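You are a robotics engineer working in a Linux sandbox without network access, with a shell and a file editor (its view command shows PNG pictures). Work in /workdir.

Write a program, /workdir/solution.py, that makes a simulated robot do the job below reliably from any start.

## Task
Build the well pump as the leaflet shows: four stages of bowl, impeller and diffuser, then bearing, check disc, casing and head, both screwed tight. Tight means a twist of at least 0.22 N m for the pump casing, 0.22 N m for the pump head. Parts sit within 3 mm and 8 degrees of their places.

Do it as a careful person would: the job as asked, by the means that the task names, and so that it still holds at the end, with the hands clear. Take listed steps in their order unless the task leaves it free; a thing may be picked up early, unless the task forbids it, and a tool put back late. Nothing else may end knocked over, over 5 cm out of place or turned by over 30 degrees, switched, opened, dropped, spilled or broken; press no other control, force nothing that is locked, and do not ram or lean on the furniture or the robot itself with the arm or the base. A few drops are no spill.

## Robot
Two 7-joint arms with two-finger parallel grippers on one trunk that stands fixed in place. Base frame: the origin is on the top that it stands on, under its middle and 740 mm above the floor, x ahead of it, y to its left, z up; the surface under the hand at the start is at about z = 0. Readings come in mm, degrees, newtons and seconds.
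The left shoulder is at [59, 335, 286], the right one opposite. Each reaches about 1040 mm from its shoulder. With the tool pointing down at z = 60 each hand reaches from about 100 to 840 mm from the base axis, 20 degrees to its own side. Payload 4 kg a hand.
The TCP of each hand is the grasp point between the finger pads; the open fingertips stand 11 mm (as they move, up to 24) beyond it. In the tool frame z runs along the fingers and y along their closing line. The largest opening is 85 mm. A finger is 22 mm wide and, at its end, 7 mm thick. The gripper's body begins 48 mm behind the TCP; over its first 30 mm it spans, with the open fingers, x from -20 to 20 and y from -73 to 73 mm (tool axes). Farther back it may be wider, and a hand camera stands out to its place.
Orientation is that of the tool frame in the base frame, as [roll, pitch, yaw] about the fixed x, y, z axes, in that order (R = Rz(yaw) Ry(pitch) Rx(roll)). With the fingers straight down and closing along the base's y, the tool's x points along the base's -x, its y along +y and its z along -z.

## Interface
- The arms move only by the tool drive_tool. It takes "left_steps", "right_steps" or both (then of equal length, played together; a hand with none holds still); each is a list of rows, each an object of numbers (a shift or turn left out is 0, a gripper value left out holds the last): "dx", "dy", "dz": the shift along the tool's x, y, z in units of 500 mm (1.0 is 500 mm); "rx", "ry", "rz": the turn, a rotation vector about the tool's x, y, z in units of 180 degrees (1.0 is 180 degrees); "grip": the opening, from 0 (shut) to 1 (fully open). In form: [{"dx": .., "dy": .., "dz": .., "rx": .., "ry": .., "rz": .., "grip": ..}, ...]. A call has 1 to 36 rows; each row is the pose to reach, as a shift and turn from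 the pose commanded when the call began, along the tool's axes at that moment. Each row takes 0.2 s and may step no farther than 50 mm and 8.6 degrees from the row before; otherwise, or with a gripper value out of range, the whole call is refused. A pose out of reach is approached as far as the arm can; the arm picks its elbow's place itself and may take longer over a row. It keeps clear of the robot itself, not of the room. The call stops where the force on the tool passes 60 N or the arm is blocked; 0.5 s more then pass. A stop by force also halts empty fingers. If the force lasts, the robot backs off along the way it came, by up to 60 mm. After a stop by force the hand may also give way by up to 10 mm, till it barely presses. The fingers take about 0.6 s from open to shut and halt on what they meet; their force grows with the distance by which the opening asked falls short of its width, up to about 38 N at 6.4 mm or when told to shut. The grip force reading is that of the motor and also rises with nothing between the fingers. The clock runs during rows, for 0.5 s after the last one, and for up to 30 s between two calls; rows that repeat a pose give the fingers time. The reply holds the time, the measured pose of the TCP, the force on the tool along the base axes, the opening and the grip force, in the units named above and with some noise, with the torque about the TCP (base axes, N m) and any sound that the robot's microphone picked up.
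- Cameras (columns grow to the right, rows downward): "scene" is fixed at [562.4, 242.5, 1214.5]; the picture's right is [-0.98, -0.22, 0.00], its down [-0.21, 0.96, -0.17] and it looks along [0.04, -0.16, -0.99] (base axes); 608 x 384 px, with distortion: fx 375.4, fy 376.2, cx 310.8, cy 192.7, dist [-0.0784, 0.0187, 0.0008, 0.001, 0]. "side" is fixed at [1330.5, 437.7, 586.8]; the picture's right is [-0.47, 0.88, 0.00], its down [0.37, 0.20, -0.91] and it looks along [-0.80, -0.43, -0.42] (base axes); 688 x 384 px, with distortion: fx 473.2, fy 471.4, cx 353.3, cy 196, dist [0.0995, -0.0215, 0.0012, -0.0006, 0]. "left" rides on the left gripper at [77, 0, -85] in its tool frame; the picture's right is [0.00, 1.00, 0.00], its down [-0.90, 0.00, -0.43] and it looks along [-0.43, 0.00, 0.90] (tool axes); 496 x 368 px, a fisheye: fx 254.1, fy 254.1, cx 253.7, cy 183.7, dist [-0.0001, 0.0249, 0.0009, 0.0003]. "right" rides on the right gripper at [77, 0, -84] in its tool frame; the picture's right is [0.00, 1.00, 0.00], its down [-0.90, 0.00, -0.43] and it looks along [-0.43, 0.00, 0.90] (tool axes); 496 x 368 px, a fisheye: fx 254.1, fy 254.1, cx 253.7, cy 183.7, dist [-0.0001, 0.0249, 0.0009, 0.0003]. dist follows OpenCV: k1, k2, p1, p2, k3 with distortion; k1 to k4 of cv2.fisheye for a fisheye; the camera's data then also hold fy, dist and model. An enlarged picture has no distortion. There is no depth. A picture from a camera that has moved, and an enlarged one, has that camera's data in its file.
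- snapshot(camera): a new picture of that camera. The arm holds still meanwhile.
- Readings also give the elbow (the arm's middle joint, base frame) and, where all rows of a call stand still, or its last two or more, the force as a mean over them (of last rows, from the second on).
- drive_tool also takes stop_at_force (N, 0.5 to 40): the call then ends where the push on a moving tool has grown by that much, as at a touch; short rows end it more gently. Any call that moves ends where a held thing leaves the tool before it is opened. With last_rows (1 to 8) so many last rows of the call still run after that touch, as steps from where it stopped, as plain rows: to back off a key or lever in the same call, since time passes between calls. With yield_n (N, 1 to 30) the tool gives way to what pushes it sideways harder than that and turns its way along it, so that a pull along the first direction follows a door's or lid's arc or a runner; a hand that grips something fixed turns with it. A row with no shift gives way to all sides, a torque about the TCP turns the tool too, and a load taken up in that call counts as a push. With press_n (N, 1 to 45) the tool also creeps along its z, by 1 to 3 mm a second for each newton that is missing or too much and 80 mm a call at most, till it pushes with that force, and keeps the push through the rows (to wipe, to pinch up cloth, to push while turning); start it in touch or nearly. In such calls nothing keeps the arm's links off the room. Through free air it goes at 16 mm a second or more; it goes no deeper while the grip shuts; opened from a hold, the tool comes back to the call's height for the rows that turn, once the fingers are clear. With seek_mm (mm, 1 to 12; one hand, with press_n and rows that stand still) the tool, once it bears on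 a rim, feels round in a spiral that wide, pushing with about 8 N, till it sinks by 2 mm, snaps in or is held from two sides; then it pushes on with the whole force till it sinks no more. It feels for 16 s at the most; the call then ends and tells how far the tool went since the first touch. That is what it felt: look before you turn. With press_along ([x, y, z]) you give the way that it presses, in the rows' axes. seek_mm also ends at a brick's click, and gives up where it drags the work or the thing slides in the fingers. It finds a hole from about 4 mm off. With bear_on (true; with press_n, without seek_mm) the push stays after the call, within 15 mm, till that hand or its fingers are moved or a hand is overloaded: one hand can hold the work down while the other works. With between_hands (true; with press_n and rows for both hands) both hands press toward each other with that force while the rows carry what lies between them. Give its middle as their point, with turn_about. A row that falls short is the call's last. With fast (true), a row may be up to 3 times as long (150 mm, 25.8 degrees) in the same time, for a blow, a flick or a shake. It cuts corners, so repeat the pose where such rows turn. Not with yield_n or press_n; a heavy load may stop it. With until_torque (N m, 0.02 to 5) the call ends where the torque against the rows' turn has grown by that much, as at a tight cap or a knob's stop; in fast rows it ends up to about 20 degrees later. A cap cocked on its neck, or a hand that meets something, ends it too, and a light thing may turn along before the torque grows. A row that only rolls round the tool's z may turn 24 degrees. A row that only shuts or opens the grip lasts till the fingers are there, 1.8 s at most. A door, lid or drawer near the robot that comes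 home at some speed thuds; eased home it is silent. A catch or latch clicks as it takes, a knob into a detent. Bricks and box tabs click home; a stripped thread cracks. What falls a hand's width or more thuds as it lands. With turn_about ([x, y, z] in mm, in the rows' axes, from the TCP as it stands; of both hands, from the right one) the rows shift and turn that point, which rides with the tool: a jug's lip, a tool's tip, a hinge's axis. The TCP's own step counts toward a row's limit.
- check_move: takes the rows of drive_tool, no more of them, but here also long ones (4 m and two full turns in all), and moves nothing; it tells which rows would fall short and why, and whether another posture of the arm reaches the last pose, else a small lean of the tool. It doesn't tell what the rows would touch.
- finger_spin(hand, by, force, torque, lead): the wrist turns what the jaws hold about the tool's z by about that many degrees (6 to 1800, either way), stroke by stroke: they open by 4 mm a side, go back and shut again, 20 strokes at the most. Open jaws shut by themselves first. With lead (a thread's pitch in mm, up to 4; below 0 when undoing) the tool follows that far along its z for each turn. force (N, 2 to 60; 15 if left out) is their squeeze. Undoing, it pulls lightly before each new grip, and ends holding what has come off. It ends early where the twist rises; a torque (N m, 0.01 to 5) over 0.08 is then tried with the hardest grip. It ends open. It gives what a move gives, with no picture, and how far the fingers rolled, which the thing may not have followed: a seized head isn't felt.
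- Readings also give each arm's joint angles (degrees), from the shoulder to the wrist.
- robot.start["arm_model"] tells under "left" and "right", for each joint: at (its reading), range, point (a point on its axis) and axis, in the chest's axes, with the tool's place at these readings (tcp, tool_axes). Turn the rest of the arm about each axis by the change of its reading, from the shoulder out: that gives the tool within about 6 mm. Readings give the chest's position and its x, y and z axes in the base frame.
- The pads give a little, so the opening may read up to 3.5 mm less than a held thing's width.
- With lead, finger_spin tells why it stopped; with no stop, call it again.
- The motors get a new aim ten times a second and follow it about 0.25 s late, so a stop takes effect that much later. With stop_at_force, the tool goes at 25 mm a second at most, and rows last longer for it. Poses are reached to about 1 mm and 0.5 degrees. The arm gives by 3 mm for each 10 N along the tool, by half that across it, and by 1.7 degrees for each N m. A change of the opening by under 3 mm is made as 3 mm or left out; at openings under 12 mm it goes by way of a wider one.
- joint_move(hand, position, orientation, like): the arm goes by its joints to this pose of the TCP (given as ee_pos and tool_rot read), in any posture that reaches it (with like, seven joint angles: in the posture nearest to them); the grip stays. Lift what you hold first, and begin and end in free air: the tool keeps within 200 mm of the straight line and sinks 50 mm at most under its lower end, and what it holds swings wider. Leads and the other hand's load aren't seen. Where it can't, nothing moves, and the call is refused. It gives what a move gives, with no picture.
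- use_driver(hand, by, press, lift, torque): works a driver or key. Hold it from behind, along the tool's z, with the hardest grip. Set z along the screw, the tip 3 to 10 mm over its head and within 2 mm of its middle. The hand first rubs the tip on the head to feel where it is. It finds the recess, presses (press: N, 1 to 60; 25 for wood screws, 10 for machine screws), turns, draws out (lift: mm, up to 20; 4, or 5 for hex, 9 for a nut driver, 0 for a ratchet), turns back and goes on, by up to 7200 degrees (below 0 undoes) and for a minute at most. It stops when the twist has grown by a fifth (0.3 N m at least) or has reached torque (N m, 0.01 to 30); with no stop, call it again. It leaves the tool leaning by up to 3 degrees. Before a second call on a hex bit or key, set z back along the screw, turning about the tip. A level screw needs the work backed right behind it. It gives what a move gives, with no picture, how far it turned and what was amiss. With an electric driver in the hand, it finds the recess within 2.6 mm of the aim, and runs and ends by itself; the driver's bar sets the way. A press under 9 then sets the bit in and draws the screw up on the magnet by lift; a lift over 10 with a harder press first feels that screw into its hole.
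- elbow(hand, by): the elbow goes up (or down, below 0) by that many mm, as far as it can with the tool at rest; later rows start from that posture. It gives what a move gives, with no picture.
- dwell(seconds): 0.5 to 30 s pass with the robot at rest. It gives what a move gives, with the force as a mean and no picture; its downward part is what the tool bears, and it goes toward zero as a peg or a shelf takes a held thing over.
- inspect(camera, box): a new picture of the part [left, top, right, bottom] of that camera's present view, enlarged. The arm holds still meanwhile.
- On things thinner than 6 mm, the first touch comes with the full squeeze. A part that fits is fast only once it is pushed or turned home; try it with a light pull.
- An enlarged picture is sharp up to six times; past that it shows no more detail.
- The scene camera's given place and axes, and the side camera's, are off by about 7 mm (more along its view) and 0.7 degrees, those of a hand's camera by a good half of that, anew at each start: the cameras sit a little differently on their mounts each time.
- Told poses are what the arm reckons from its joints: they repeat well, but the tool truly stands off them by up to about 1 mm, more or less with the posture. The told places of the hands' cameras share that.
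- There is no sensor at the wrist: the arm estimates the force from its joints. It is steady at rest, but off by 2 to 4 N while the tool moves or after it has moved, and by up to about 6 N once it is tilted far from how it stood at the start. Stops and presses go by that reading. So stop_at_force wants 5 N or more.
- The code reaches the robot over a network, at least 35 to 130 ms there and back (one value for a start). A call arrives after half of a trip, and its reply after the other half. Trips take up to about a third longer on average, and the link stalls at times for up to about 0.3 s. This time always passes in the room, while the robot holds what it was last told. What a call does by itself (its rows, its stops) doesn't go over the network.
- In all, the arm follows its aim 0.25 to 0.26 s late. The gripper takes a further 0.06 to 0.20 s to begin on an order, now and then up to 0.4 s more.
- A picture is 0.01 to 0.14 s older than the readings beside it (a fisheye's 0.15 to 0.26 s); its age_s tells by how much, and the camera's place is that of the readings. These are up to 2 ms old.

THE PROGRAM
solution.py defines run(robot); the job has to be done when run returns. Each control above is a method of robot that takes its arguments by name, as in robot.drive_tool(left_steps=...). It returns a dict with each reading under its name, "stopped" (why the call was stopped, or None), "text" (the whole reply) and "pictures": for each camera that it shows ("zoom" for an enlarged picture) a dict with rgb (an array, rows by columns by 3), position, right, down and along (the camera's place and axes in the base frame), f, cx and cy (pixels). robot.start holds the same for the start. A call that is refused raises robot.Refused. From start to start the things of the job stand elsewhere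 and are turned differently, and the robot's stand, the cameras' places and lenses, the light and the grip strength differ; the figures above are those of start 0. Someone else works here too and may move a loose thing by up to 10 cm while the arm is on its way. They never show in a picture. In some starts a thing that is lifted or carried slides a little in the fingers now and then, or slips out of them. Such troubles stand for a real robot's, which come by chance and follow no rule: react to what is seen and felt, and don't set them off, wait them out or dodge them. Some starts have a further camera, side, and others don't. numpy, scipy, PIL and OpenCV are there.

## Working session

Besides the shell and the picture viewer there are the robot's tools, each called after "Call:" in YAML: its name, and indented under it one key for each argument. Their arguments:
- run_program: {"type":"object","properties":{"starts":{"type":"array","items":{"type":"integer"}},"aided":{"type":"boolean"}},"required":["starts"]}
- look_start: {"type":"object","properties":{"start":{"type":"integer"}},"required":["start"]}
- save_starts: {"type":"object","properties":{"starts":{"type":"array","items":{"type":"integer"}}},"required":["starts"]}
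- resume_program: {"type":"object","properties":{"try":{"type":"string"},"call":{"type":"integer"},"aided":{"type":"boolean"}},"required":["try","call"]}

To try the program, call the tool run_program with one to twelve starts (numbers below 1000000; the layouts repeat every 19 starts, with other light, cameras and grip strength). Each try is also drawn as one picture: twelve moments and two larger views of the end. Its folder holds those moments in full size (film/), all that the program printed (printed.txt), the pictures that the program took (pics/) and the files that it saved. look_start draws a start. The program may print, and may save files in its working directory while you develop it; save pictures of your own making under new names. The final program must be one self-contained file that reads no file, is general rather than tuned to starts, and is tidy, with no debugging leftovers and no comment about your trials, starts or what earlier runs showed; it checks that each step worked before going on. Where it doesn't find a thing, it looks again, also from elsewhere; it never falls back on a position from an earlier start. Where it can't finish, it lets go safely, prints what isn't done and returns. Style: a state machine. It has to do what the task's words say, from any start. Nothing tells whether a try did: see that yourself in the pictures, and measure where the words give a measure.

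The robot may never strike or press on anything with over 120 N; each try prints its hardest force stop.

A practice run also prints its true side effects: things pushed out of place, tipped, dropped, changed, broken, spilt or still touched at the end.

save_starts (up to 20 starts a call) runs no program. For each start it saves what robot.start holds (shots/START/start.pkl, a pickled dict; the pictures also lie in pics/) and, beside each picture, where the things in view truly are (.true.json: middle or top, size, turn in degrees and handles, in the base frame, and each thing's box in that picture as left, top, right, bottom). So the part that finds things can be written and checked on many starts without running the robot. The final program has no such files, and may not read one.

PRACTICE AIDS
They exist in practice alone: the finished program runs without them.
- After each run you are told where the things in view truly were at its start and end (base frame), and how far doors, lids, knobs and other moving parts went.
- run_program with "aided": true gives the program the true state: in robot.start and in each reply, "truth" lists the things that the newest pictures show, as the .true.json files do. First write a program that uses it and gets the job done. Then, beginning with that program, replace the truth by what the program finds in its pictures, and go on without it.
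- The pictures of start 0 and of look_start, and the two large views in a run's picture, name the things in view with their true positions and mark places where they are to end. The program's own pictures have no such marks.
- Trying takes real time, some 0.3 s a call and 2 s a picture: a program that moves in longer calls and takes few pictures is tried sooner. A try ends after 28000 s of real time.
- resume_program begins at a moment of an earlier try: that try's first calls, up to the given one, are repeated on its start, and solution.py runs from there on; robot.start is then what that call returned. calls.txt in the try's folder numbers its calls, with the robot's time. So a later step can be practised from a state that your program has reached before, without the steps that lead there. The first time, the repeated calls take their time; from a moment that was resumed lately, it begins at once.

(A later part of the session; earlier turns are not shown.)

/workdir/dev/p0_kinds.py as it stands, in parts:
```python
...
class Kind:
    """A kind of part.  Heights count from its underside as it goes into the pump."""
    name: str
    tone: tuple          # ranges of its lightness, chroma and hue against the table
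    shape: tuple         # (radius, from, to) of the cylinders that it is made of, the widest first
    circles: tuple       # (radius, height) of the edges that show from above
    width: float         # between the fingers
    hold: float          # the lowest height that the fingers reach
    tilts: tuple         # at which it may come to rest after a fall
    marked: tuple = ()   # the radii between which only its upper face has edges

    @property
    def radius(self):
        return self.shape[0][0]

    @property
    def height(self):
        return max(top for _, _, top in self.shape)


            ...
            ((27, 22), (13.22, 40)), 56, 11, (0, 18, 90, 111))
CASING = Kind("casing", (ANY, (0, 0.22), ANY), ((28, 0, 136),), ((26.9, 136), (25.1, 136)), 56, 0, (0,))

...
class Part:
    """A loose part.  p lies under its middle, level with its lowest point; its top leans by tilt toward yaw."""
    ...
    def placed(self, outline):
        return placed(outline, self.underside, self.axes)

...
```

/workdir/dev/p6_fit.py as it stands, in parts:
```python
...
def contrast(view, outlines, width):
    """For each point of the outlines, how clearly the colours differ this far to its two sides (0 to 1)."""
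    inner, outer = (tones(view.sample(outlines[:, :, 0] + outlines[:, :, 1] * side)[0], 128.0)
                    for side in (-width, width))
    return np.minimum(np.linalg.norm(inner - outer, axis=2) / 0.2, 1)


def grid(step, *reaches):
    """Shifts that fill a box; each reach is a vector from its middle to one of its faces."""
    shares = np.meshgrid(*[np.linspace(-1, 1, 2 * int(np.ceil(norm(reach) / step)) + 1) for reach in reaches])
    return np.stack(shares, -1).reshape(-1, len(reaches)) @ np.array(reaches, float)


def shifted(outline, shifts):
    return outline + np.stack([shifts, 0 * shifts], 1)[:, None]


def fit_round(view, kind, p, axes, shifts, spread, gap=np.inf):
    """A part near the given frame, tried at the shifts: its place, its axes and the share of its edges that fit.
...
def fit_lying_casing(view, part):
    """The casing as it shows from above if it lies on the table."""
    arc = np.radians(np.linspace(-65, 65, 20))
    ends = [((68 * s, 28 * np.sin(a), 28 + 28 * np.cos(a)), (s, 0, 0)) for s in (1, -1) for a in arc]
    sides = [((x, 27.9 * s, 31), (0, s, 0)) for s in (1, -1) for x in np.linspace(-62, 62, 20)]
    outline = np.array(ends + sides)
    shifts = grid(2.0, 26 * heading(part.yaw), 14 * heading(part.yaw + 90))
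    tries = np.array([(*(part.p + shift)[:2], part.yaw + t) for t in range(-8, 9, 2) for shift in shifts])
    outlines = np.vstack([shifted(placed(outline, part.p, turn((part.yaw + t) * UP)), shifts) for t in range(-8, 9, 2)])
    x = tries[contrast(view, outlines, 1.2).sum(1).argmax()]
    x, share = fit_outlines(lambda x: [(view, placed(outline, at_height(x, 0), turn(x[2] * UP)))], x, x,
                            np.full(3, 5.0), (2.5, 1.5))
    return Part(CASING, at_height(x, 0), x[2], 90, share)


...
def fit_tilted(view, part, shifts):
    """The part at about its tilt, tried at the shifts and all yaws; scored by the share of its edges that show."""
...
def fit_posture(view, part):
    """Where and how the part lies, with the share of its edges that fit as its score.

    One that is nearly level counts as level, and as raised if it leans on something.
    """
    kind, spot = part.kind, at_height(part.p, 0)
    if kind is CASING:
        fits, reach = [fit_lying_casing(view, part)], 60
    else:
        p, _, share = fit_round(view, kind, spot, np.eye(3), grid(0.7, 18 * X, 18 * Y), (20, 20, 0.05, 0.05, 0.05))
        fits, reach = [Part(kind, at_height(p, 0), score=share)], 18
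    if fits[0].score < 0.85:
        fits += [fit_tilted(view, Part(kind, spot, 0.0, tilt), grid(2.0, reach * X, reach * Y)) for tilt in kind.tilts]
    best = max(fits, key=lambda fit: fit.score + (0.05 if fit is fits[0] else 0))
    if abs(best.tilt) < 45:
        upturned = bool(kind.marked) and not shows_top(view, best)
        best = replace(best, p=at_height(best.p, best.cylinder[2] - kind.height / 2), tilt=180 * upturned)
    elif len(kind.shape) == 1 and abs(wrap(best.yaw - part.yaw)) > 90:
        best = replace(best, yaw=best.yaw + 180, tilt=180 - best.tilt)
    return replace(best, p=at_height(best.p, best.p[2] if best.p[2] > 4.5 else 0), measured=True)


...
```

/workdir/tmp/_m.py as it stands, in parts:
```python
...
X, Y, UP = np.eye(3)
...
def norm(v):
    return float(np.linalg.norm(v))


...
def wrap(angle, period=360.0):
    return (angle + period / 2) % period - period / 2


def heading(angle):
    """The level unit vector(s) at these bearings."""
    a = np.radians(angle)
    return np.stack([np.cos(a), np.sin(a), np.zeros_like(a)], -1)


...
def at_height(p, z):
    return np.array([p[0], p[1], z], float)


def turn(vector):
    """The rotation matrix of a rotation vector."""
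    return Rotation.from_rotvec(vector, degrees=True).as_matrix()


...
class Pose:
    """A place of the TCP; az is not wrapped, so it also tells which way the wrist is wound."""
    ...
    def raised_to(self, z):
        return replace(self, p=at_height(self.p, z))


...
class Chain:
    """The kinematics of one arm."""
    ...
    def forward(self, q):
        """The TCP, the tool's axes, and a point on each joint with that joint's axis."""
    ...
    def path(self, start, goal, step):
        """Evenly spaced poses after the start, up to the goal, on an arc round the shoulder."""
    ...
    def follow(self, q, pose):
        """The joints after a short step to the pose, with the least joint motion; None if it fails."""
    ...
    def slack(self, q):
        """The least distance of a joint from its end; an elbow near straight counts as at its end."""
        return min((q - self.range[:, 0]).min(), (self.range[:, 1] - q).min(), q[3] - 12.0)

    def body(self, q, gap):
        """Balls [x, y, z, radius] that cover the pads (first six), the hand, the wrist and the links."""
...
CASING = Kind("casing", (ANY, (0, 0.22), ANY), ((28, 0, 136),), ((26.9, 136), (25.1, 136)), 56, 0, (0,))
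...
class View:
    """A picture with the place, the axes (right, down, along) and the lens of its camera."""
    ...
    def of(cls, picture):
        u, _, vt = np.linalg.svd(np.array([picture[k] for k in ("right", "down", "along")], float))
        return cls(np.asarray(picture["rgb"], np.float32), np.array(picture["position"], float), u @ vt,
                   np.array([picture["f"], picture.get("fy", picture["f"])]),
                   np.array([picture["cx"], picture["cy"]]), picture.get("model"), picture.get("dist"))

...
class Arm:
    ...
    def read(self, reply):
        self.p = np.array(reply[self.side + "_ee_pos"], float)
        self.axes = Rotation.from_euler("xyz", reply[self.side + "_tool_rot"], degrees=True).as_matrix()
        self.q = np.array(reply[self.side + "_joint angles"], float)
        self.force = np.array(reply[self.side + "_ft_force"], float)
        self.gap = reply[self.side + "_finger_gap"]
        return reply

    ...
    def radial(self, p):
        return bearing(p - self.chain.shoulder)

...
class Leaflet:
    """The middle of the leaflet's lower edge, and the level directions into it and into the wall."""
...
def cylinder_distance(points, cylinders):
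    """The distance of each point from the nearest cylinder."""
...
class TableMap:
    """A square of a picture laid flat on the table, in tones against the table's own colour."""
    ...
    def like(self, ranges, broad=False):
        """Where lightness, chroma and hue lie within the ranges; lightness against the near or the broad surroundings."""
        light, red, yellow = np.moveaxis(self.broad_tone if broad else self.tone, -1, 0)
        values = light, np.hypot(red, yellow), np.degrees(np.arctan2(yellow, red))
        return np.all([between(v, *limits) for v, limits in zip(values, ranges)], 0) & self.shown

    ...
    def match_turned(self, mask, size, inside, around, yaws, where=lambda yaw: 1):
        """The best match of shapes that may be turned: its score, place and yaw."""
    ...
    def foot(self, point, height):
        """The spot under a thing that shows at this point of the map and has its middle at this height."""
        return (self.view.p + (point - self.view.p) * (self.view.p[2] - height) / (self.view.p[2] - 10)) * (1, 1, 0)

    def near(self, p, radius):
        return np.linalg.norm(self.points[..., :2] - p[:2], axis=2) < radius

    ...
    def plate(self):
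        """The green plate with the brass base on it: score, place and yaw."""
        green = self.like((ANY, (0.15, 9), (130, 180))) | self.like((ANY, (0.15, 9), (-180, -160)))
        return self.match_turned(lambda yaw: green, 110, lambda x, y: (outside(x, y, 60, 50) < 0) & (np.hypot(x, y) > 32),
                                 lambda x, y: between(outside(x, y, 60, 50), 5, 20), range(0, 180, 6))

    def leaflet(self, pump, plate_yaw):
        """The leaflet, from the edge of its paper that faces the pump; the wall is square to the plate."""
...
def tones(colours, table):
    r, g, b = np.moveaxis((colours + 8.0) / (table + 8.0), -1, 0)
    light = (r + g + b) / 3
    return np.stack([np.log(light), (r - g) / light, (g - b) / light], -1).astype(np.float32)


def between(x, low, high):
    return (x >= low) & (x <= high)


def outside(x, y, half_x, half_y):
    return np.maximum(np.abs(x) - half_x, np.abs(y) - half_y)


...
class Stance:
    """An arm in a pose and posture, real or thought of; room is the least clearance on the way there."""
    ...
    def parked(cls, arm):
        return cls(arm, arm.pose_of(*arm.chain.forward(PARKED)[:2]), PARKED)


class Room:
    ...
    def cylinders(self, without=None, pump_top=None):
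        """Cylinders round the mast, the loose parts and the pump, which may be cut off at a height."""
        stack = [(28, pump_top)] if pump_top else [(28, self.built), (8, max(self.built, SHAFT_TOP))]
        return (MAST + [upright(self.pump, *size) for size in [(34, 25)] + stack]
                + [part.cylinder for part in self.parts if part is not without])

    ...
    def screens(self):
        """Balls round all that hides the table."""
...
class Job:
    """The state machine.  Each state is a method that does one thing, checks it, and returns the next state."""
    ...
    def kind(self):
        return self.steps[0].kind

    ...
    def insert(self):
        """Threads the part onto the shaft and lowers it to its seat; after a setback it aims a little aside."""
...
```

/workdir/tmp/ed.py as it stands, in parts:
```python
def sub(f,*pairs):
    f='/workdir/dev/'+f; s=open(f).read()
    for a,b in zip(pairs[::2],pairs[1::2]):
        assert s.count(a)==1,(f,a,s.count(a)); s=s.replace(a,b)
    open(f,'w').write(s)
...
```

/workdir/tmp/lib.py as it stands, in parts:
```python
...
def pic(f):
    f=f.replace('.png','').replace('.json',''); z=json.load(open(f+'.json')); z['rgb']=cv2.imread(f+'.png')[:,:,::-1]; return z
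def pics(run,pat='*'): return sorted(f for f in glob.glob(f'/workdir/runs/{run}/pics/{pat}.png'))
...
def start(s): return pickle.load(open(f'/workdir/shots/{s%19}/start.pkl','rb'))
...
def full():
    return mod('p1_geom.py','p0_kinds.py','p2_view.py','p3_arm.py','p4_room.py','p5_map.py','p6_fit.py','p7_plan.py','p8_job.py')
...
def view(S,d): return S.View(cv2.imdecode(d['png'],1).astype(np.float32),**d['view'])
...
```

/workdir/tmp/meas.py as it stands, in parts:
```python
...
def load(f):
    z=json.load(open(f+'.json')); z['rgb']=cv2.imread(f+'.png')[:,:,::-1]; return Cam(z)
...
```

```bash
cd /workdir && cat tmp/lib.py; cat > tmp/v1.py <<'EOF'
import sys,pickle; sys.path.insert(0,'tmp')
from lib import *
def fits(run):
    out=[]
    with open(f'/workdir/runs/{run}/fits.pkl','rb') as f:
        while True:
            try: out.append(pickle.load(f))
            except EOFError: return out
if __name__=='__main__':
    ims=[]
    for run,calls in (('027_start1',(393,396,434,474)),('027_start9',(395,398))):
        for f in fits(run):
            if f['tag']=='posture' and f['call'] in calls: ims.append(cv2.resize(cv2.imdecode(f['png'],1)[...,::-1],(320,320)))
    cv2.imwrite('tmp/m.png',np.vstack([np.hstack(ims[:3]),np.hstack(ims[3:6])]))
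EOF
python3 tmp/v1.py
```

```text
import sys,json,glob,pickle,importlib.util,numpy as np,cv2
np.set_printoptions(precision=1,suppress=True,linewidth=200)
def mod(*files):
    import types
    m=types.ModuleType('sol'); sys.modules['sol']=m
    src=''.join(open('/workdir/dev/'+f).read()+'\n\n' for f in files); open('/workdir/tmp/_m.py','w').write(src)
    exec(compile(src,'/workdir/tmp/_m.py','exec'),m.__dict__); return m
def pic(f):
    f=f.replace('.png','').replace('.json',''); z=json.load(open(f+'.json')); z['rgb']=cv2.imread(f+'.png')[:,:,::-1]; return z
def pics(run,pat='*'): return sorted(f for f in glob.glob(f'/workdir/runs/{run}/pics/{pat}.png'))
def truth(s):
    th={}
    for f in glob.glob(f'/workdir/shots/{s%19}/pics/*.true.json'):
        for t in json.load(open(f))['things']: th[(t['name'],tuple(t['centre']))]=t
    return list(th.values())
def start(s): return pickle.load(open(f'/workdir/shots/{s%19}/start.pkl','rb'))
def sheet(ims,cols,out='/workdir/tmp/a.png',scale=1):
    h=max(i.shape[0] for i in ims); w=max(i.shape[1] for i in ims); rows=-(-len(ims)//cols); M=np.zeros((rows*h,cols*w,3),np.uint8)
    for k,i in enumerate(ims):
        i=np.clip(i,0,255).astype(np.uint8); i=i if i.ndim==3 else np.dstack([i]*3)
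        M[k//cols*h:k//cols*h+i.shape[0],k%cols*w:k%cols*w+i.shape[1]]=i
    if scale!=1: M=cv2.resize(M,None,fx=scale,fy=scale,interpolation=cv2.INTER_AREA)
    cv2.imwrite(out,M[:,:,::-1])
def full():
    return mod('p1_geom.py','p0_kinds.py','p2_view.py','p3_arm.py','p4_room.py','p5_map.py','p6_fit.py','p7_plan.py','p8_job.py')
def fits(S,run):
    out=[]
    with open(f'/workdir/runs/{run}/fits.pkl','rb') as f:
        while True:
            try: d=pickle.load(f)
            except EOFError: return out
            d['run']=run; out.append(d)
def view(S,d): return S.View(cv2.imdecode(d['png'],1).astype(np.float32),**d['view'])
def kinds(S): return {k.name:k for k in (S.BOWL,S.IMPELLER,S.DIFFUSER,S.BEARING,S.DISC,S.HEAD,S.CASING)}
def dots(v,pts,im=None,col=(255,0,255)):
    im=v.rgb.astype(np.uint8).copy() if im is None else im
    for q in v.project(pts): cv2.circle(im,(int(q[0]+.5),int(q[1]+.5)),1,col,-1)
    return im
def label(im,t): cv2.putText(im,t,(4,18),0,0.6,(255,255,0),2); return im
def overlay(S,d,v=None):
    v=v or view(S,d); k=kinds(S)[d['kind']]; O=np.vstack([S.circle(*e,count=24) for e in k.circles])
    return label(dots(v,S.placed(O,*d['out'][:2])[:,0]),f"{d['run'][:3]}/{d['run'][9:]} c{d['call']} {d['tag']} {d['out'][2]:.2f}")
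```

View /workdir/tmp/m.png

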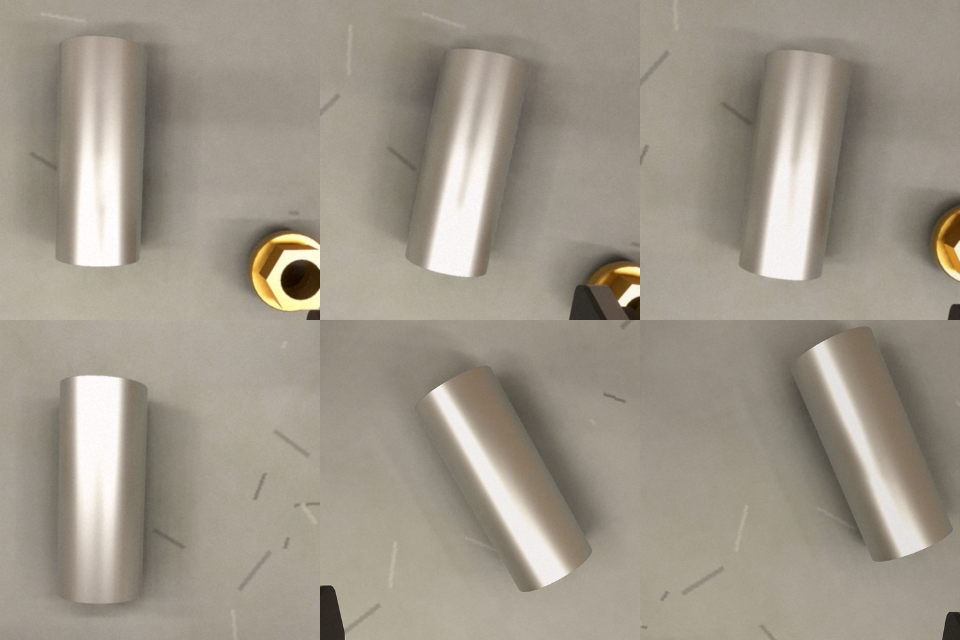

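```bash
cd /workdir && cat > tmp/w11.py <<'EOF'
import sys,time,os; sys.path.insert(0,'tmp')
from lib import *
S=full()
runs=[r for r in sorted(os.listdir('runs')) if os.path.exists(f'runs/{r}/fits.pkl') and r[:3] in('019','020','021','027')]
D=[]
for r in runs:
    for d in fits(S,r):
        if d['tag']!='notice' or not d['truth']: continue
        c=[t for t in d['truth'] if 'casing' in t['name'] and t['centre'][2]<40]
        D.append((d,c[0] if c else None))
print(len(D),sum(c is not None for d,c in D))
def tm(d):
    v=view(S,d); L=d['leaflet'] and S.Leaflet(*d['leaflet'])
    t=S.TableMap(v,d['middle'],d['reach'],d['balls'],L); t.shown&=t.points[...,0]>-20; return t
keep=[]
for d,c in D:
    if c is None: continue
    t=tm(d); m=t.near(np.array(c['centre'],float),45)
    if m.sum()>1200 and t.shown[m].mean()>0.9: keep.append((d,c))
print(len(keep)); pickle.dump((keep,[(d,c) for d,c in D[::4]]),open('tmp/cas.pkl','wb'))
EOF
time python3 tmp/w11.py
```

```text
947 679
209
real	0m45.733s
user	0m40.946s
sys	0m4.377s
```

```bash
cd /workdir && cat > tmp/w12.py <<'EOF'
import sys,time,os; sys.path.insert(0,'tmp')
from lib import *
S=full(); keep,rest=pickle.load(open('tmp/cas.pkl','rb'))
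def tm(d):
    v=view(S,d); L=d['leaflet'] and S.Leaflet(*d['leaflet'])
    t=S.TableMap(v,d['middle'],d['reach'],d['balls'],L); t.shown&=t.points[...,0]>-20; return t
def det(self,sat,half):
    light = cv2.GaussianBlur(S.tones(self.colours, 128.0)[..., 0], (0, 0), 0.8)
    grey = cv2.erode(self.like(S.CASING.tone).astype(np.uint8), np.ones((3, 3)))
    slope = np.stack([*np.gradient(light), 0 * light], -1)
    def bands(yaw): return grey * np.clip((np.abs(slope @ S.heading(yaw + 90)) - 3 * np.abs(slope @ S.heading(yaw))) / sat, 0, 1)
    score, point, yaw = self.match_turned(bands, 110, lambda x, y: S.outside(x, y, 62, half) < 0, lambda x, y: S.between(S.outside(x, y, 68, 28), 10, 30), range(0, 180, 6))
    return score,self.foot(point,28),yaw
P=[(0.02,30),(0.04,30),(0.07,30),(0.12,30)]
R={p:[] for p in P}; N={p:[] for p in P}
for d,c in keep[::2]:
    t=tm(d); ax=S.heading(c['yaw']+90)
    for p in P:
        s,q,y=det(t,*p); e=q-np.array(c['centre']); R[p].append((s,abs(e@ax),abs(e@np.cross(S.UP,ax)),abs(S.wrap(y-c['yaw']-90,180)),d['view']['p'][2]>1000))
for d,c in rest[::2]:
    t=tm(d)
    if c is not None: t.shown&=~t.near(np.array(c['centre'],float),130)
    for p in P: N[p].append(det(t,*p)[0])
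np.set_printoptions(precision=2)
for p in P:
    r=np.array(R[p])
    for sc in (1,0):
        q=r[r[:,4]==sc]; print(p,'scene' if sc else 'hand',len(q),'score',np.percentile(q[:,0],[0,5,25,50]),'along',np.percentile(q[:,1],[50,90,100]),'lat',np.percentile(q[:,2],[50,90,97,100]),'yaw',np.percentile(q[:,3],[90,100]))
    print('   neg',np.percentile(N[p],[50,90,97,100]))
EOF
time python3 tmp/w12.py
```

```text
(0.02, 30) scene 34 score [0.4  0.43 0.52 0.55] along [11.19 20.66 43.13] lat [ 7.48 43.98 44.09 44.09] yaw [89. 89.]
(0.02, 30) hand 71 score [0.36 0.4  0.44 0.54] along [ 9.67 21.33 37.05] lat [ 5.67 14.52 39.24 48.3 ] yaw [89. 90.]
   neg [0.17 0.22 0.25 0.38]
(0.04, 30) scene 34 score [0.25 0.3  0.38 0.49] along [11.44 20.86 45.06] lat [ 7.17 44.09 45.37 45.57] yaw [89. 90.]
(0.04, 30) hand 71 score [0.25 0.31 0.42 0.49] along [ 9.36 20.72 37.05] lat [ 4.51 12.93 15.8  49.89] yaw [89. 90.]
   neg [0.13 0.16 0.18 0.32]
(0.07, 30) scene 34 score [0.14 0.18 0.24 0.42] along [11.18 20.86 45.06] lat [ 7.24 44.09 45.37 45.57] yaw [89. 90.]
(0.07, 30) hand 71 score [0.16 0.19 0.35 0.41] along [  6.82  21.96 363.92] lat [  4.15  13.39  21.57 488.02] yaw [89. 90.]
   neg [0.1  0.13 0.15 0.25]
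(0.12, 30) scene 34 score [0.08 0.11 0.14 0.32] along [11.18 20.86 45.06] lat [ 6.79 44.09 45.37 45.57] yaw [89. 90.]
(0.12, 30) hand 71 score [0.1  0.13 0.25 0.3 ] along [  8.12  27.27 513.85] lat [  5.3   15.01 256.1  488.02] yaw [90. 90.]
   neg [0.08 0.12 0.12 0.18]
real	2m22.187s
user	2m20.621s
sys	0m1.635s
```

```bash
cd /workdir && cat tmp/ed.py && python3 - <<'EOF'
import sys; sys.path.insert(0,'tmp')
from ed import *
sub('p6_fit.py','''    shifts = grid(2.0, 26 * heading(part.yaw), 14 * heading(part.yaw + 90))
    tries = np.array([(*(part.p + shift)[:2], part.yaw + t) for t in range(-8, 9, 2) for shift in shifts])
    outlines = np.vstack([shifted(placed(outline, part.p, turn((part.yaw + t) * UP)), shifts) for t in range(-8, 9, 2)])
    x = tries[contrast(view, outlines, 1.2).sum(1).argmax()]
''','''    shifts, tries = grid(2.5, CASING.doubt * X, CASING.doubt * Y), []
    for yaw in part.yaw + np.arange(-9, 10, 3):
        scores = contrast(view, shifted(placed(outline, part.p, turn(yaw * UP)), shifts), 1.6).sum(1)
        tries.append((scores.max(), *(part.p + shifts[scores.argmax()])[:2], yaw))
    x = np.array(max(tries)[1:])
''')
sub('p6_fit.py','''    kind, spot = part.kind, at_height(part.p, 0)
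    if kind is CASING:
        fits, reach = [fit_lying_casing(view, part)], 60
    else:
        p, _, share = fit_round(view, kind, spot, np.eye(3), grid(0.7, 18 * X, 18 * Y), (20, 20, 0.05, 0.05, 0.05))
        fits, reach = [Part(kind, at_height(p, 0), score=share)], 18
    if fits[0].score < 0.85:
        fits += [fit_tilted(view, Part(kind, spot, 0.0, tilt), grid(2.0, reach * X, reach * Y)) for tilt in kind.tilts]
''','''    kind, spot = part.kind, at_height(part.p, 0)
    box = kind.doubt * X, kind.doubt * Y
    if kind is CASING:
        fits = [fit_lying_casing(view, part)]
    else:
        p, _, share = fit_round(view, kind, spot, np.eye(3), grid(0.7, *box), (20, 20, 0.05, 0.05, 0.05))
        fits = [Part(kind, at_height(p, 0), score=share)]
    if fits[0].score < 0.85:
        fits += [fit_tilted(view, Part(kind, spot, 0.0, tilt), grid(2.0, *box)) for tilt in kind.tilts]
''')
sub('p0_kinds.py','''    marked: tuple = ()   # the radii between which only its upper face has edges
''','''    marked: tuple = ()   # the radii between which only its upper face has edges
    doubt: float = 18.0  # how far off a sighting from afar may be
''','56, 0, (0,))','56, 0, (0,), doubt=55)')
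EOF
cat > tmp/w13.py <<'EOF'
import sys,time,os; sys.path.insert(0,'tmp')
from lib import *
S=full(); rng=np.random.default_rng(0)
for r in sorted(os.listdir('runs')):
    if not os.path.exists(f'runs/{r}/fits.pkl'): continue
    for d in fits(S,r):
        if d.get('kind')!='casing' or d['tag'] not in('posture','lying'): continue
        c=[t for t in d['truth'] or [] if 'casing' in t['name']]
        if not c: continue
        t=time.time(); p=S.fit_posture(view(S,d),S.Part(S.CASING,d['p0'],d.get('yaw0',0),90))
        print(r[4:],d['call'],(d['p0']-c[0]['centre'])[:2].round(),(p.p-c[0]['centre'])[:2],round(p.tilt),round(p.score,2),f'{time.time()-t:.1f}s',end=' | ')
EOF
python3 tmp/w13.py
```

```text
def sub(f,*pairs):
    f='/workdir/dev/'+f; s=open(f).read()
    for a,b in zip(pairs[::2],pairs[1::2]):
        assert s.count(a)==1,(f,a,s.count(a)); s=s.replace(a,b)
    open(f,'w').write(s)
def cut(f,a,b,new):
    f='/workdir/dev/'+f; s=open(f).read(); i=s.index(a); j=s.index(b,i) if b else len(s); open(f,'w').write(s[:i]+new+s[j:])
start0 367 [ 9. 15.] [-0.6 -0.7] 90 0.99 0.3s | start0 411 [ 5. 12.] [ 0.6 -0.1] 90 0.99 0.2s | start3 369 [10.  8.] [1.4 1.1] 90 0.99 0.3s | start3 413 [-3. -1.] [ 0.8 -0.4] 90 0.94 0.2s | start3 441 [12. -1.] [ 1.2 -0.7] 90 0.78 0.4s | start17 383 [-6. -1.] [-0.2 -1. ] 90 0.96 0.3s | start17 399 [ 3. -7.] [-1.1 -1.3] 90 0.94 0.2s | start17 430 [-9.  1.] [ 3.6 -1.2] 90 0.6 0.4s | start17 456 [-9.  2.] [-1.  -0.9] 90 0.94 0.2s | start18 432 [-11.  -0.] [0.1 0.3] 90 0.99 0.3s | start18 459 [ 2. -0.] [-1.3  0.4] 90 0.99 0.2s | start4 423 [-8.  6.] [0.8 0.6] 90 0.98 0.2s | start5 354 [ 2. -3.] [-0.3 -0.7] 90 0.94 0.3s | start5 382 [11. -4.] [ 0.1 -1.9] 90 0.96 0.3s | start6 363 [ 1. -1.] [-0.6 -1. ] 90 0.95 0.3s | start6 386 [7. 2.] [-0.6 -1.4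] 90 0.99 0.2s | start7 368 [-3.  7.] [0.7 0.6] 90 0.79 0.5s | start7 515 [  69. -684.] [ 104.1 -683.7] 90 0.29 0.4s | start7 571 [  62. -684.] [  92.3 -662.6] 90 0.45 0.4s | start7 627 [  68. -682.] [ 103.1 -683.5] 90 0.4 0.4s | start7 683 [  94. -683.] [  59.9 -662.8] 90 0.46 0.3s | start7 739 [ 100. -682.] [  69.2 -662.5] 90 0.45 0.4s | start7 795 [  96. -682.] [  60.4 -662.8] 90 0.52 0.3s | start7 820 [  97. -682.] [  62.3 -662.3] 90 0.41 0.3s | start7 876 [  38. -678.] [  73.7 -661.5] 90 0.42 0.4s | start7 900 [  57. -662.] [  85.9 -681.2] 90 0.39 0.4s | start7 925 [  69. -659.] [ 103.7 -657.8] 90 0.5 0.3s | start8 372 [11.  7.] [ 0.2 -0.4] 90 0.99 0.2s | start9 363 [-6. 11.] [1.7 0.5] 90 0.8 0.4s | start9 369 [-8. 11.] [1.4 0.1] 90 0.94 0.2s | start9 390 [-5. 11.] [1.  0.6] 90 0.95 0.2s | start11 363 [-9. 11.] [-0.4  0.9] 90 0.95 0.2s | start11 369 [-9. 11.] [-0.9  0.7] 90 0.99 0.2s | start12 222 [1. 3.] [0.2 0.6] 90 0.72 0.3s | start13 363 [ 6. -8.] [ 0.8 -1.4] 90 0.91 0.2s | start1 393 [ -7. -39.] [ 0.4 -0.9] 90 0.81 0.3s | start1 396 [ 0. -6.] [-0.2 -0.5] 90 0.9 0.2s | start1 402 [-0. -1.] [-0.1 -0.7] 90 0.82 0.3s | start1 431 [-2. 44.] [-0.8 -1.1] 90 0.91 0.2s | start1 434 [ 1. -5.] [ 0.2 -1.6] 90 0.8 0.3s | start1 474 [-3. 39.] [-1.3  0.7] 90 0.72 0.3s | start1 480 [ -6. -41.] [ 0.4 -1.7] 90 0.85 0.2s | start1 486 [  2. -38.] [ 0.4 -2.1] 90 0.8 0.4s | start1 492 [ 5. 34.] [-0.9 -0.8] 90 0.92 0.2s | start1 498 [-4.  2.] [-0.7  0.5] 90 0.81 0.4s | start1 517 [-2. 44.] [-0.1 -1.3] 90 0.94 0.2s | start1 520 [-0. -4.] [ 0.1 -1.3] 90 0.91 0.2s | start1 539 [-2. 44.] [-1.  -1.2] 90 0.89 0.2s | start1 543 [ 2. -3.] [-0.6 -1.5] 90 0.85 0.2s | start9 395 [-7. 11.] [1.8 0.1] 90 0.94 0.2s | start9 398 [-40.  35.] [1.7 0.4] 90 0.88 0.2s | start9 417 [-9.  3.] [ 1.5 -0.1] 90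 0.96 0.2s | 
```

```bash
cd /workdir && cat tmp/w10.py | head -50; cat > tmp/w14.py <<'EOF'
import sys,time,os; sys.path.insert(0,'tmp')
from lib import *
class R: pass
S=full(); r=R(); r.start=start(12); j=S.Job(r); arms,room=j.arms,j.room
for a in arms: st=S.Stance.parked(a); a.q,a.pose=st.q,st.pose
v=S.View.of(pic(pics('027_start12','*scene')[0])); M=S.TableMap(v,[450,0],660,room.screens(),cell=4.); _,p,y=M.plate(); room.leaflet=M.leaflet(p,y)[1]; room.pump=S.at_height(p,0); print(p,y,room.leaflet)
a=arms[0]; a.q=np.array([-10.6,6.6,-75.9,129.,56.,33.,-81.8]); a.pose=S.Pose(np.array([331.6,42.7,247.]),-26,35)
print(a.chain.forward(a.q)[0], a.radial(room.pump))
b=a.chain.body(a.q,85); print('slack',a.chain.slack(a.q),'cyl',(S.cylinder_distance(b[:,:3],np.array(room.cylinders()))-b[:,3]).round(0))
for z in (255,270,300): print(z,a.chain.follow(a.q,a.pose.raised_to(z)))
EOF
python3 tmp/w14.py
```

```text
import sys; sys.path.insert(0,'tmp')
from w9 import *
def why(room,stance,route,without=None):
    arm,start,q=stance.arm,stance.pose,stance.q; other=next(a for a in room.arms if a is not arm).chain
    cyl=np.array(room.cylinders(without)+[S.upright(other.shoulder,55,340)]); col=S.upright(arm.chain.shoulder,60,340)[None]; oa=other.body(S.PARKED,85)
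    for n,(goal,gap) in enumerate(route):
        for pose in arm.chain.path(start,goal,30.):
            b,q=q,arm.chain.follow(q,pose)
            if q is None: return f'{n}:ik'
            B=arm.chain.body(q,gap); m,r=B[:,:3],B[:,3]
            sp=dict(cyl=S.cylinder_distance(m,cyl)-r,table=np.r_[[9]*6,(m[:,2]-r)[6:]+3],plate=room.plate_distance(m)-r,col=S.cylinder_distance(m[:24],col)-r[:24],lim=np.minimum(q-arm.chain.range[:,0],arm.chain.range[:,1]-q)-2,elbow=[q[3]-14],jump=10-abs(q-b)/6,oth=(np.linalg.norm(m[:,None]-oa[:,:3],axis=2)-oa[:,3]).min(1)-r-20,leaf=room.leaflet.distance(m)-r-12)
            for k,v in sp.items():
                if min(v)<0: return f'{n}:{k}{np.argmin(v)}({min(v):.0f})'
        start=goal
    return 'ok'
if __name__=='__main__':
  for s,k,d,yaw,tilt in ((9,S.DIFFUSER,(-40,-249),195,90),(5,S.DIFFUSER,(31,-182),221,90),(17,S.IMPELLER,(183,-38),246,127),(8,S.IMPELLER,(-136,-90),310,127),(1,S.HEAD,(-90,-10),244,111),(3,S.DISC,(-25,-111),85,114),(11,S.BOWL,(-70,57),0,180)):
    j=setup(s); room=j.room; part=S.Part(k,room.pump+np.array([*d,0]),yaw,tilt,1,True); room.parts=[part]; print(k.name,d,yaw)
    for arm in j.arms:
        st=S.Stance.parked(arm); rad=arm.radial(part.p); out=[]
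        for hold,lean,azs in S.grasps(part,None):
            az=rad+S.wrap((azs or [rad])[0]-rad); pk=S.Pick(arm,part,hold,az,lean)
            out.append(f'{lean}/{az-rad:.0f}:'+why(room,st,[(p,85) for p in pk.approach(st.pose)]+[(p,hold.opening) for p in pk.descent()],part))
        print('  ',arm.side[0],round(S.norm((part.p-arm.chain.shoulder)[:2])),*out)
[342.  44.  10.] 90.0 Leaflet(foot=array([ 567., -229.,    0.]), back=array([ 0.5, -0.9,  0. ]), wall=array([-0., -1.,  0.]))
[331.5  43.  246.8] -45.4033427176696
slack 16.0 cyl [ 77.  72.  71.  66.  83.  78. 100.  96. 108. 104. 122. 119. 114. 113. 200. 199. 175. 134. 172. 178. 157. 132. 153. 177. 207. 236. 260. 268. 266. 261. 257. 249. 235.]
255 [-15.6   4.5 -79.1 128.3  51.8  31.6 -76.9]
270 None
300 None
```

```bash
cd /workdir && cat >> tmp/w14.py <<'EOF'
def follow(self,q,pose,n=40,damp=1e-4):
    goal=pose.axes
    for i in range(n):
        tcp, tool, points, axes = self.forward(q)
        error = np.concatenate([(pose.p - tcp) / 300, np.cross(tool.T, goal.T).sum(0) / 2])
        if S.norm(error)<0.006: return q,i
        J = np.vstack([np.cross(axes, tcp - points).T / 300, axes.T])
        q = q + np.degrees(J.T @ np.linalg.solve(J @ J.T + damp * np.eye(6), error))
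    return q,-1
for damp in (1e-4,1e-3,3e-3):
  q=a.q
  for z in (270,300,330): q,i=follow(a.chain,q,a.pose.raised_to(z),damp=damp); print(damp,z,q,i)
print(open('runs/027_start12/calls.txt').read()[-200:])
EOF
python3 tmp/w14.py | tail -18; ls runs/027_start12; cat > tmp/w15.py <<'EOF'
import sys,time,os; sys.path.insert(0,'tmp')
from lib import *
S=full(); E=[]
for r in sorted(os.listdir('runs')):
    if not os.path.exists(f'runs/{r}/moves.pkl'): continue
    st=start(int(r.split('start')[1])); C={s:S.Chain(st,s) for s in('left','right')}
    with open(f'runs/{r}/moves.pkl','rb') as f:
        while True:
            try: side,q0,poses,q1,n=pickle.load(f)
            except EOFError: break
            if len(poses)<6: continue
            q=q0
            for p in poses:
                q=C[side].follow(q,S.Pose(*p)) if q is not None else None
            if q is None: print(r,n,'fail',q0,q1)
            else: E.append(np.abs(q-q1).max()); E[-1]>25 and print(r,n,q,q1)
print(len(E),np.percentile(E,[50,90,99,100]))
EOF
python3 tmp/w15.py | tail -20
```

```text
0.001 300 [ -39.6   12.2 -110.   122.4   51.5   45.5  -74.4] 3
0.001 330 [ -41.3   15.8 -116.   118.2   50.9   53.5  -72.6] 2
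0.003 270 [-34.8   4.4 -97.5 126.2  47.2  33.5 -71.2] 6
0.003 300 [ -40.3   12.3 -110.7  122.5   51.7   45.6  -74.6] 2
0.003 330 [ -41.5   15.7 -116.1  118.2   50.8   53.4  -72.5] 2
apshot
15 42.2 s inspect
16 44.8 s dwell
17 47.4 s dwell
18 50.1 s dwell
19 52.6 s dwell
20 55.2 s dwell
21 57.9 s dwell
22 60.5 s dwell
23 61.3 s drive_tool
24 63.2 s drive_tool
25 69.2 s joint_move

calls.txt
film
film.png
log.txt
moves.pkl
pics
printed.txt
solution.py
020_start9 212 [-25.1  14.9 -59.8 114.6 -18.2  42.6  69.8] [-34.8  27.3 -81.6 114.1   6.9  41.   45.2]
021_start10 9 [-15.   19.3 -47.7 114.4 -27.6  42.3  88. ] [-30.   52.6 -96.4 114.   41.4  47.   20.7]
021_start10 18 [-20.3  28.2 -64.6 111.6  -8.8  38.6  69.1] [-26.2  49.9 -91.9 111.5  36.5  44.9  26.1]
021_start10 292 [  36.2   26.   -12.4  126.7   80.    26.3 -118.1] [  62.    26.    21.   127.5   63.6   12.4 -103.9]
021_start10 386 [  68.9   36.2  -18.2  106.    57.1   50.2 -122.7] [  89.2   34.6   11.6  106.8   38.    38.5 -107.3]
021_start12 9 [-18.   36.7 -73.5 108.5   9.3  38.8  51.7] [-19.9  52.7 -92.1 108.4  40.8  47.5  22.6]
021_start12 16 [  36.4   27.5  -52.5  106.3   54.3   81.  -133.6] [ -62.4  -33.6 -109.7  106.     3.3   53.   -79. ]
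021_start12 70 [-111.2  -17.1 -182.4  138.8   14.7   -6.   -10.6] [ 99.5  18.1  28.7 139.2  59.2 -10.7 -60.4]
021_start12 133 [117.2 -70.5  98.  135.1  32.3  69.8  97.6] [-41.1  40.  -39.3 132.6   2.8  56.4 146.9]
027_start1 67 [  4.6  21.  -44.5 104.2 -12.4  41.4  58.4] [ -9.4  31.7 -70.5 104.1  14.6  41.1  34.2]
027_start12 9 [-18.8  38.8 -76.4 108.5  14.1  39.3  47.2] [-19.8  54.1 -93.5 108.4  42.7  48.6  20.9]
027_start12 13 fail [  0.  -30.2   0.2 122.3  -0.1  62.7   0.4] [-10.6   6.6 -75.9 129.   56.   33.  -81.8]
027_start16 31 [  16.1   28.6  -31.3  127.7   85.2   35.5 -122.5] [  44.5   24.5    6.5  128.6   75.7   18.1 -115.1]
027_start16 41 [ 30.5   3.   -9.5 107.2  27.6  50.9 -58.6] [  7.1   4.2 -34.6 106.5  30.   52.  -60.6]
027_start16 52 [  17.1   29.4  -22.   122.1   79.4   31.4 -114.8] [  38.4   27.1    6.3  122.8   67.4   18.5 -105.4]
027_start16 64 fail [  68.8   53.5   52.8  126.    63.9  -19.9 -114.2] [ 26.9  12.8  -7.3 110.9  35.7  39.1 -67.6]
027_start9 9 [-17.8  27.9 -63.5 111.6  -9.8  38.5  70.1] [-23.9  49.  -91.1 111.5  35.7  44.3  26.7]
027_start9 128 [ 34.6  34.8   1.  105.8  -4.1   9.5   4. ] [ 28.5  35.5  -8.1 105.4  27.2  10.2 -25.2]
027_start9 227 [ 68.9  24.5   3.  128.5  25.   -3.3 -25. ] [ 66.3  24.5  -0.3 128.3  -0.1  -2.6   0.3]
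1861 [  0.9   7.8  32.3 211.1]
```

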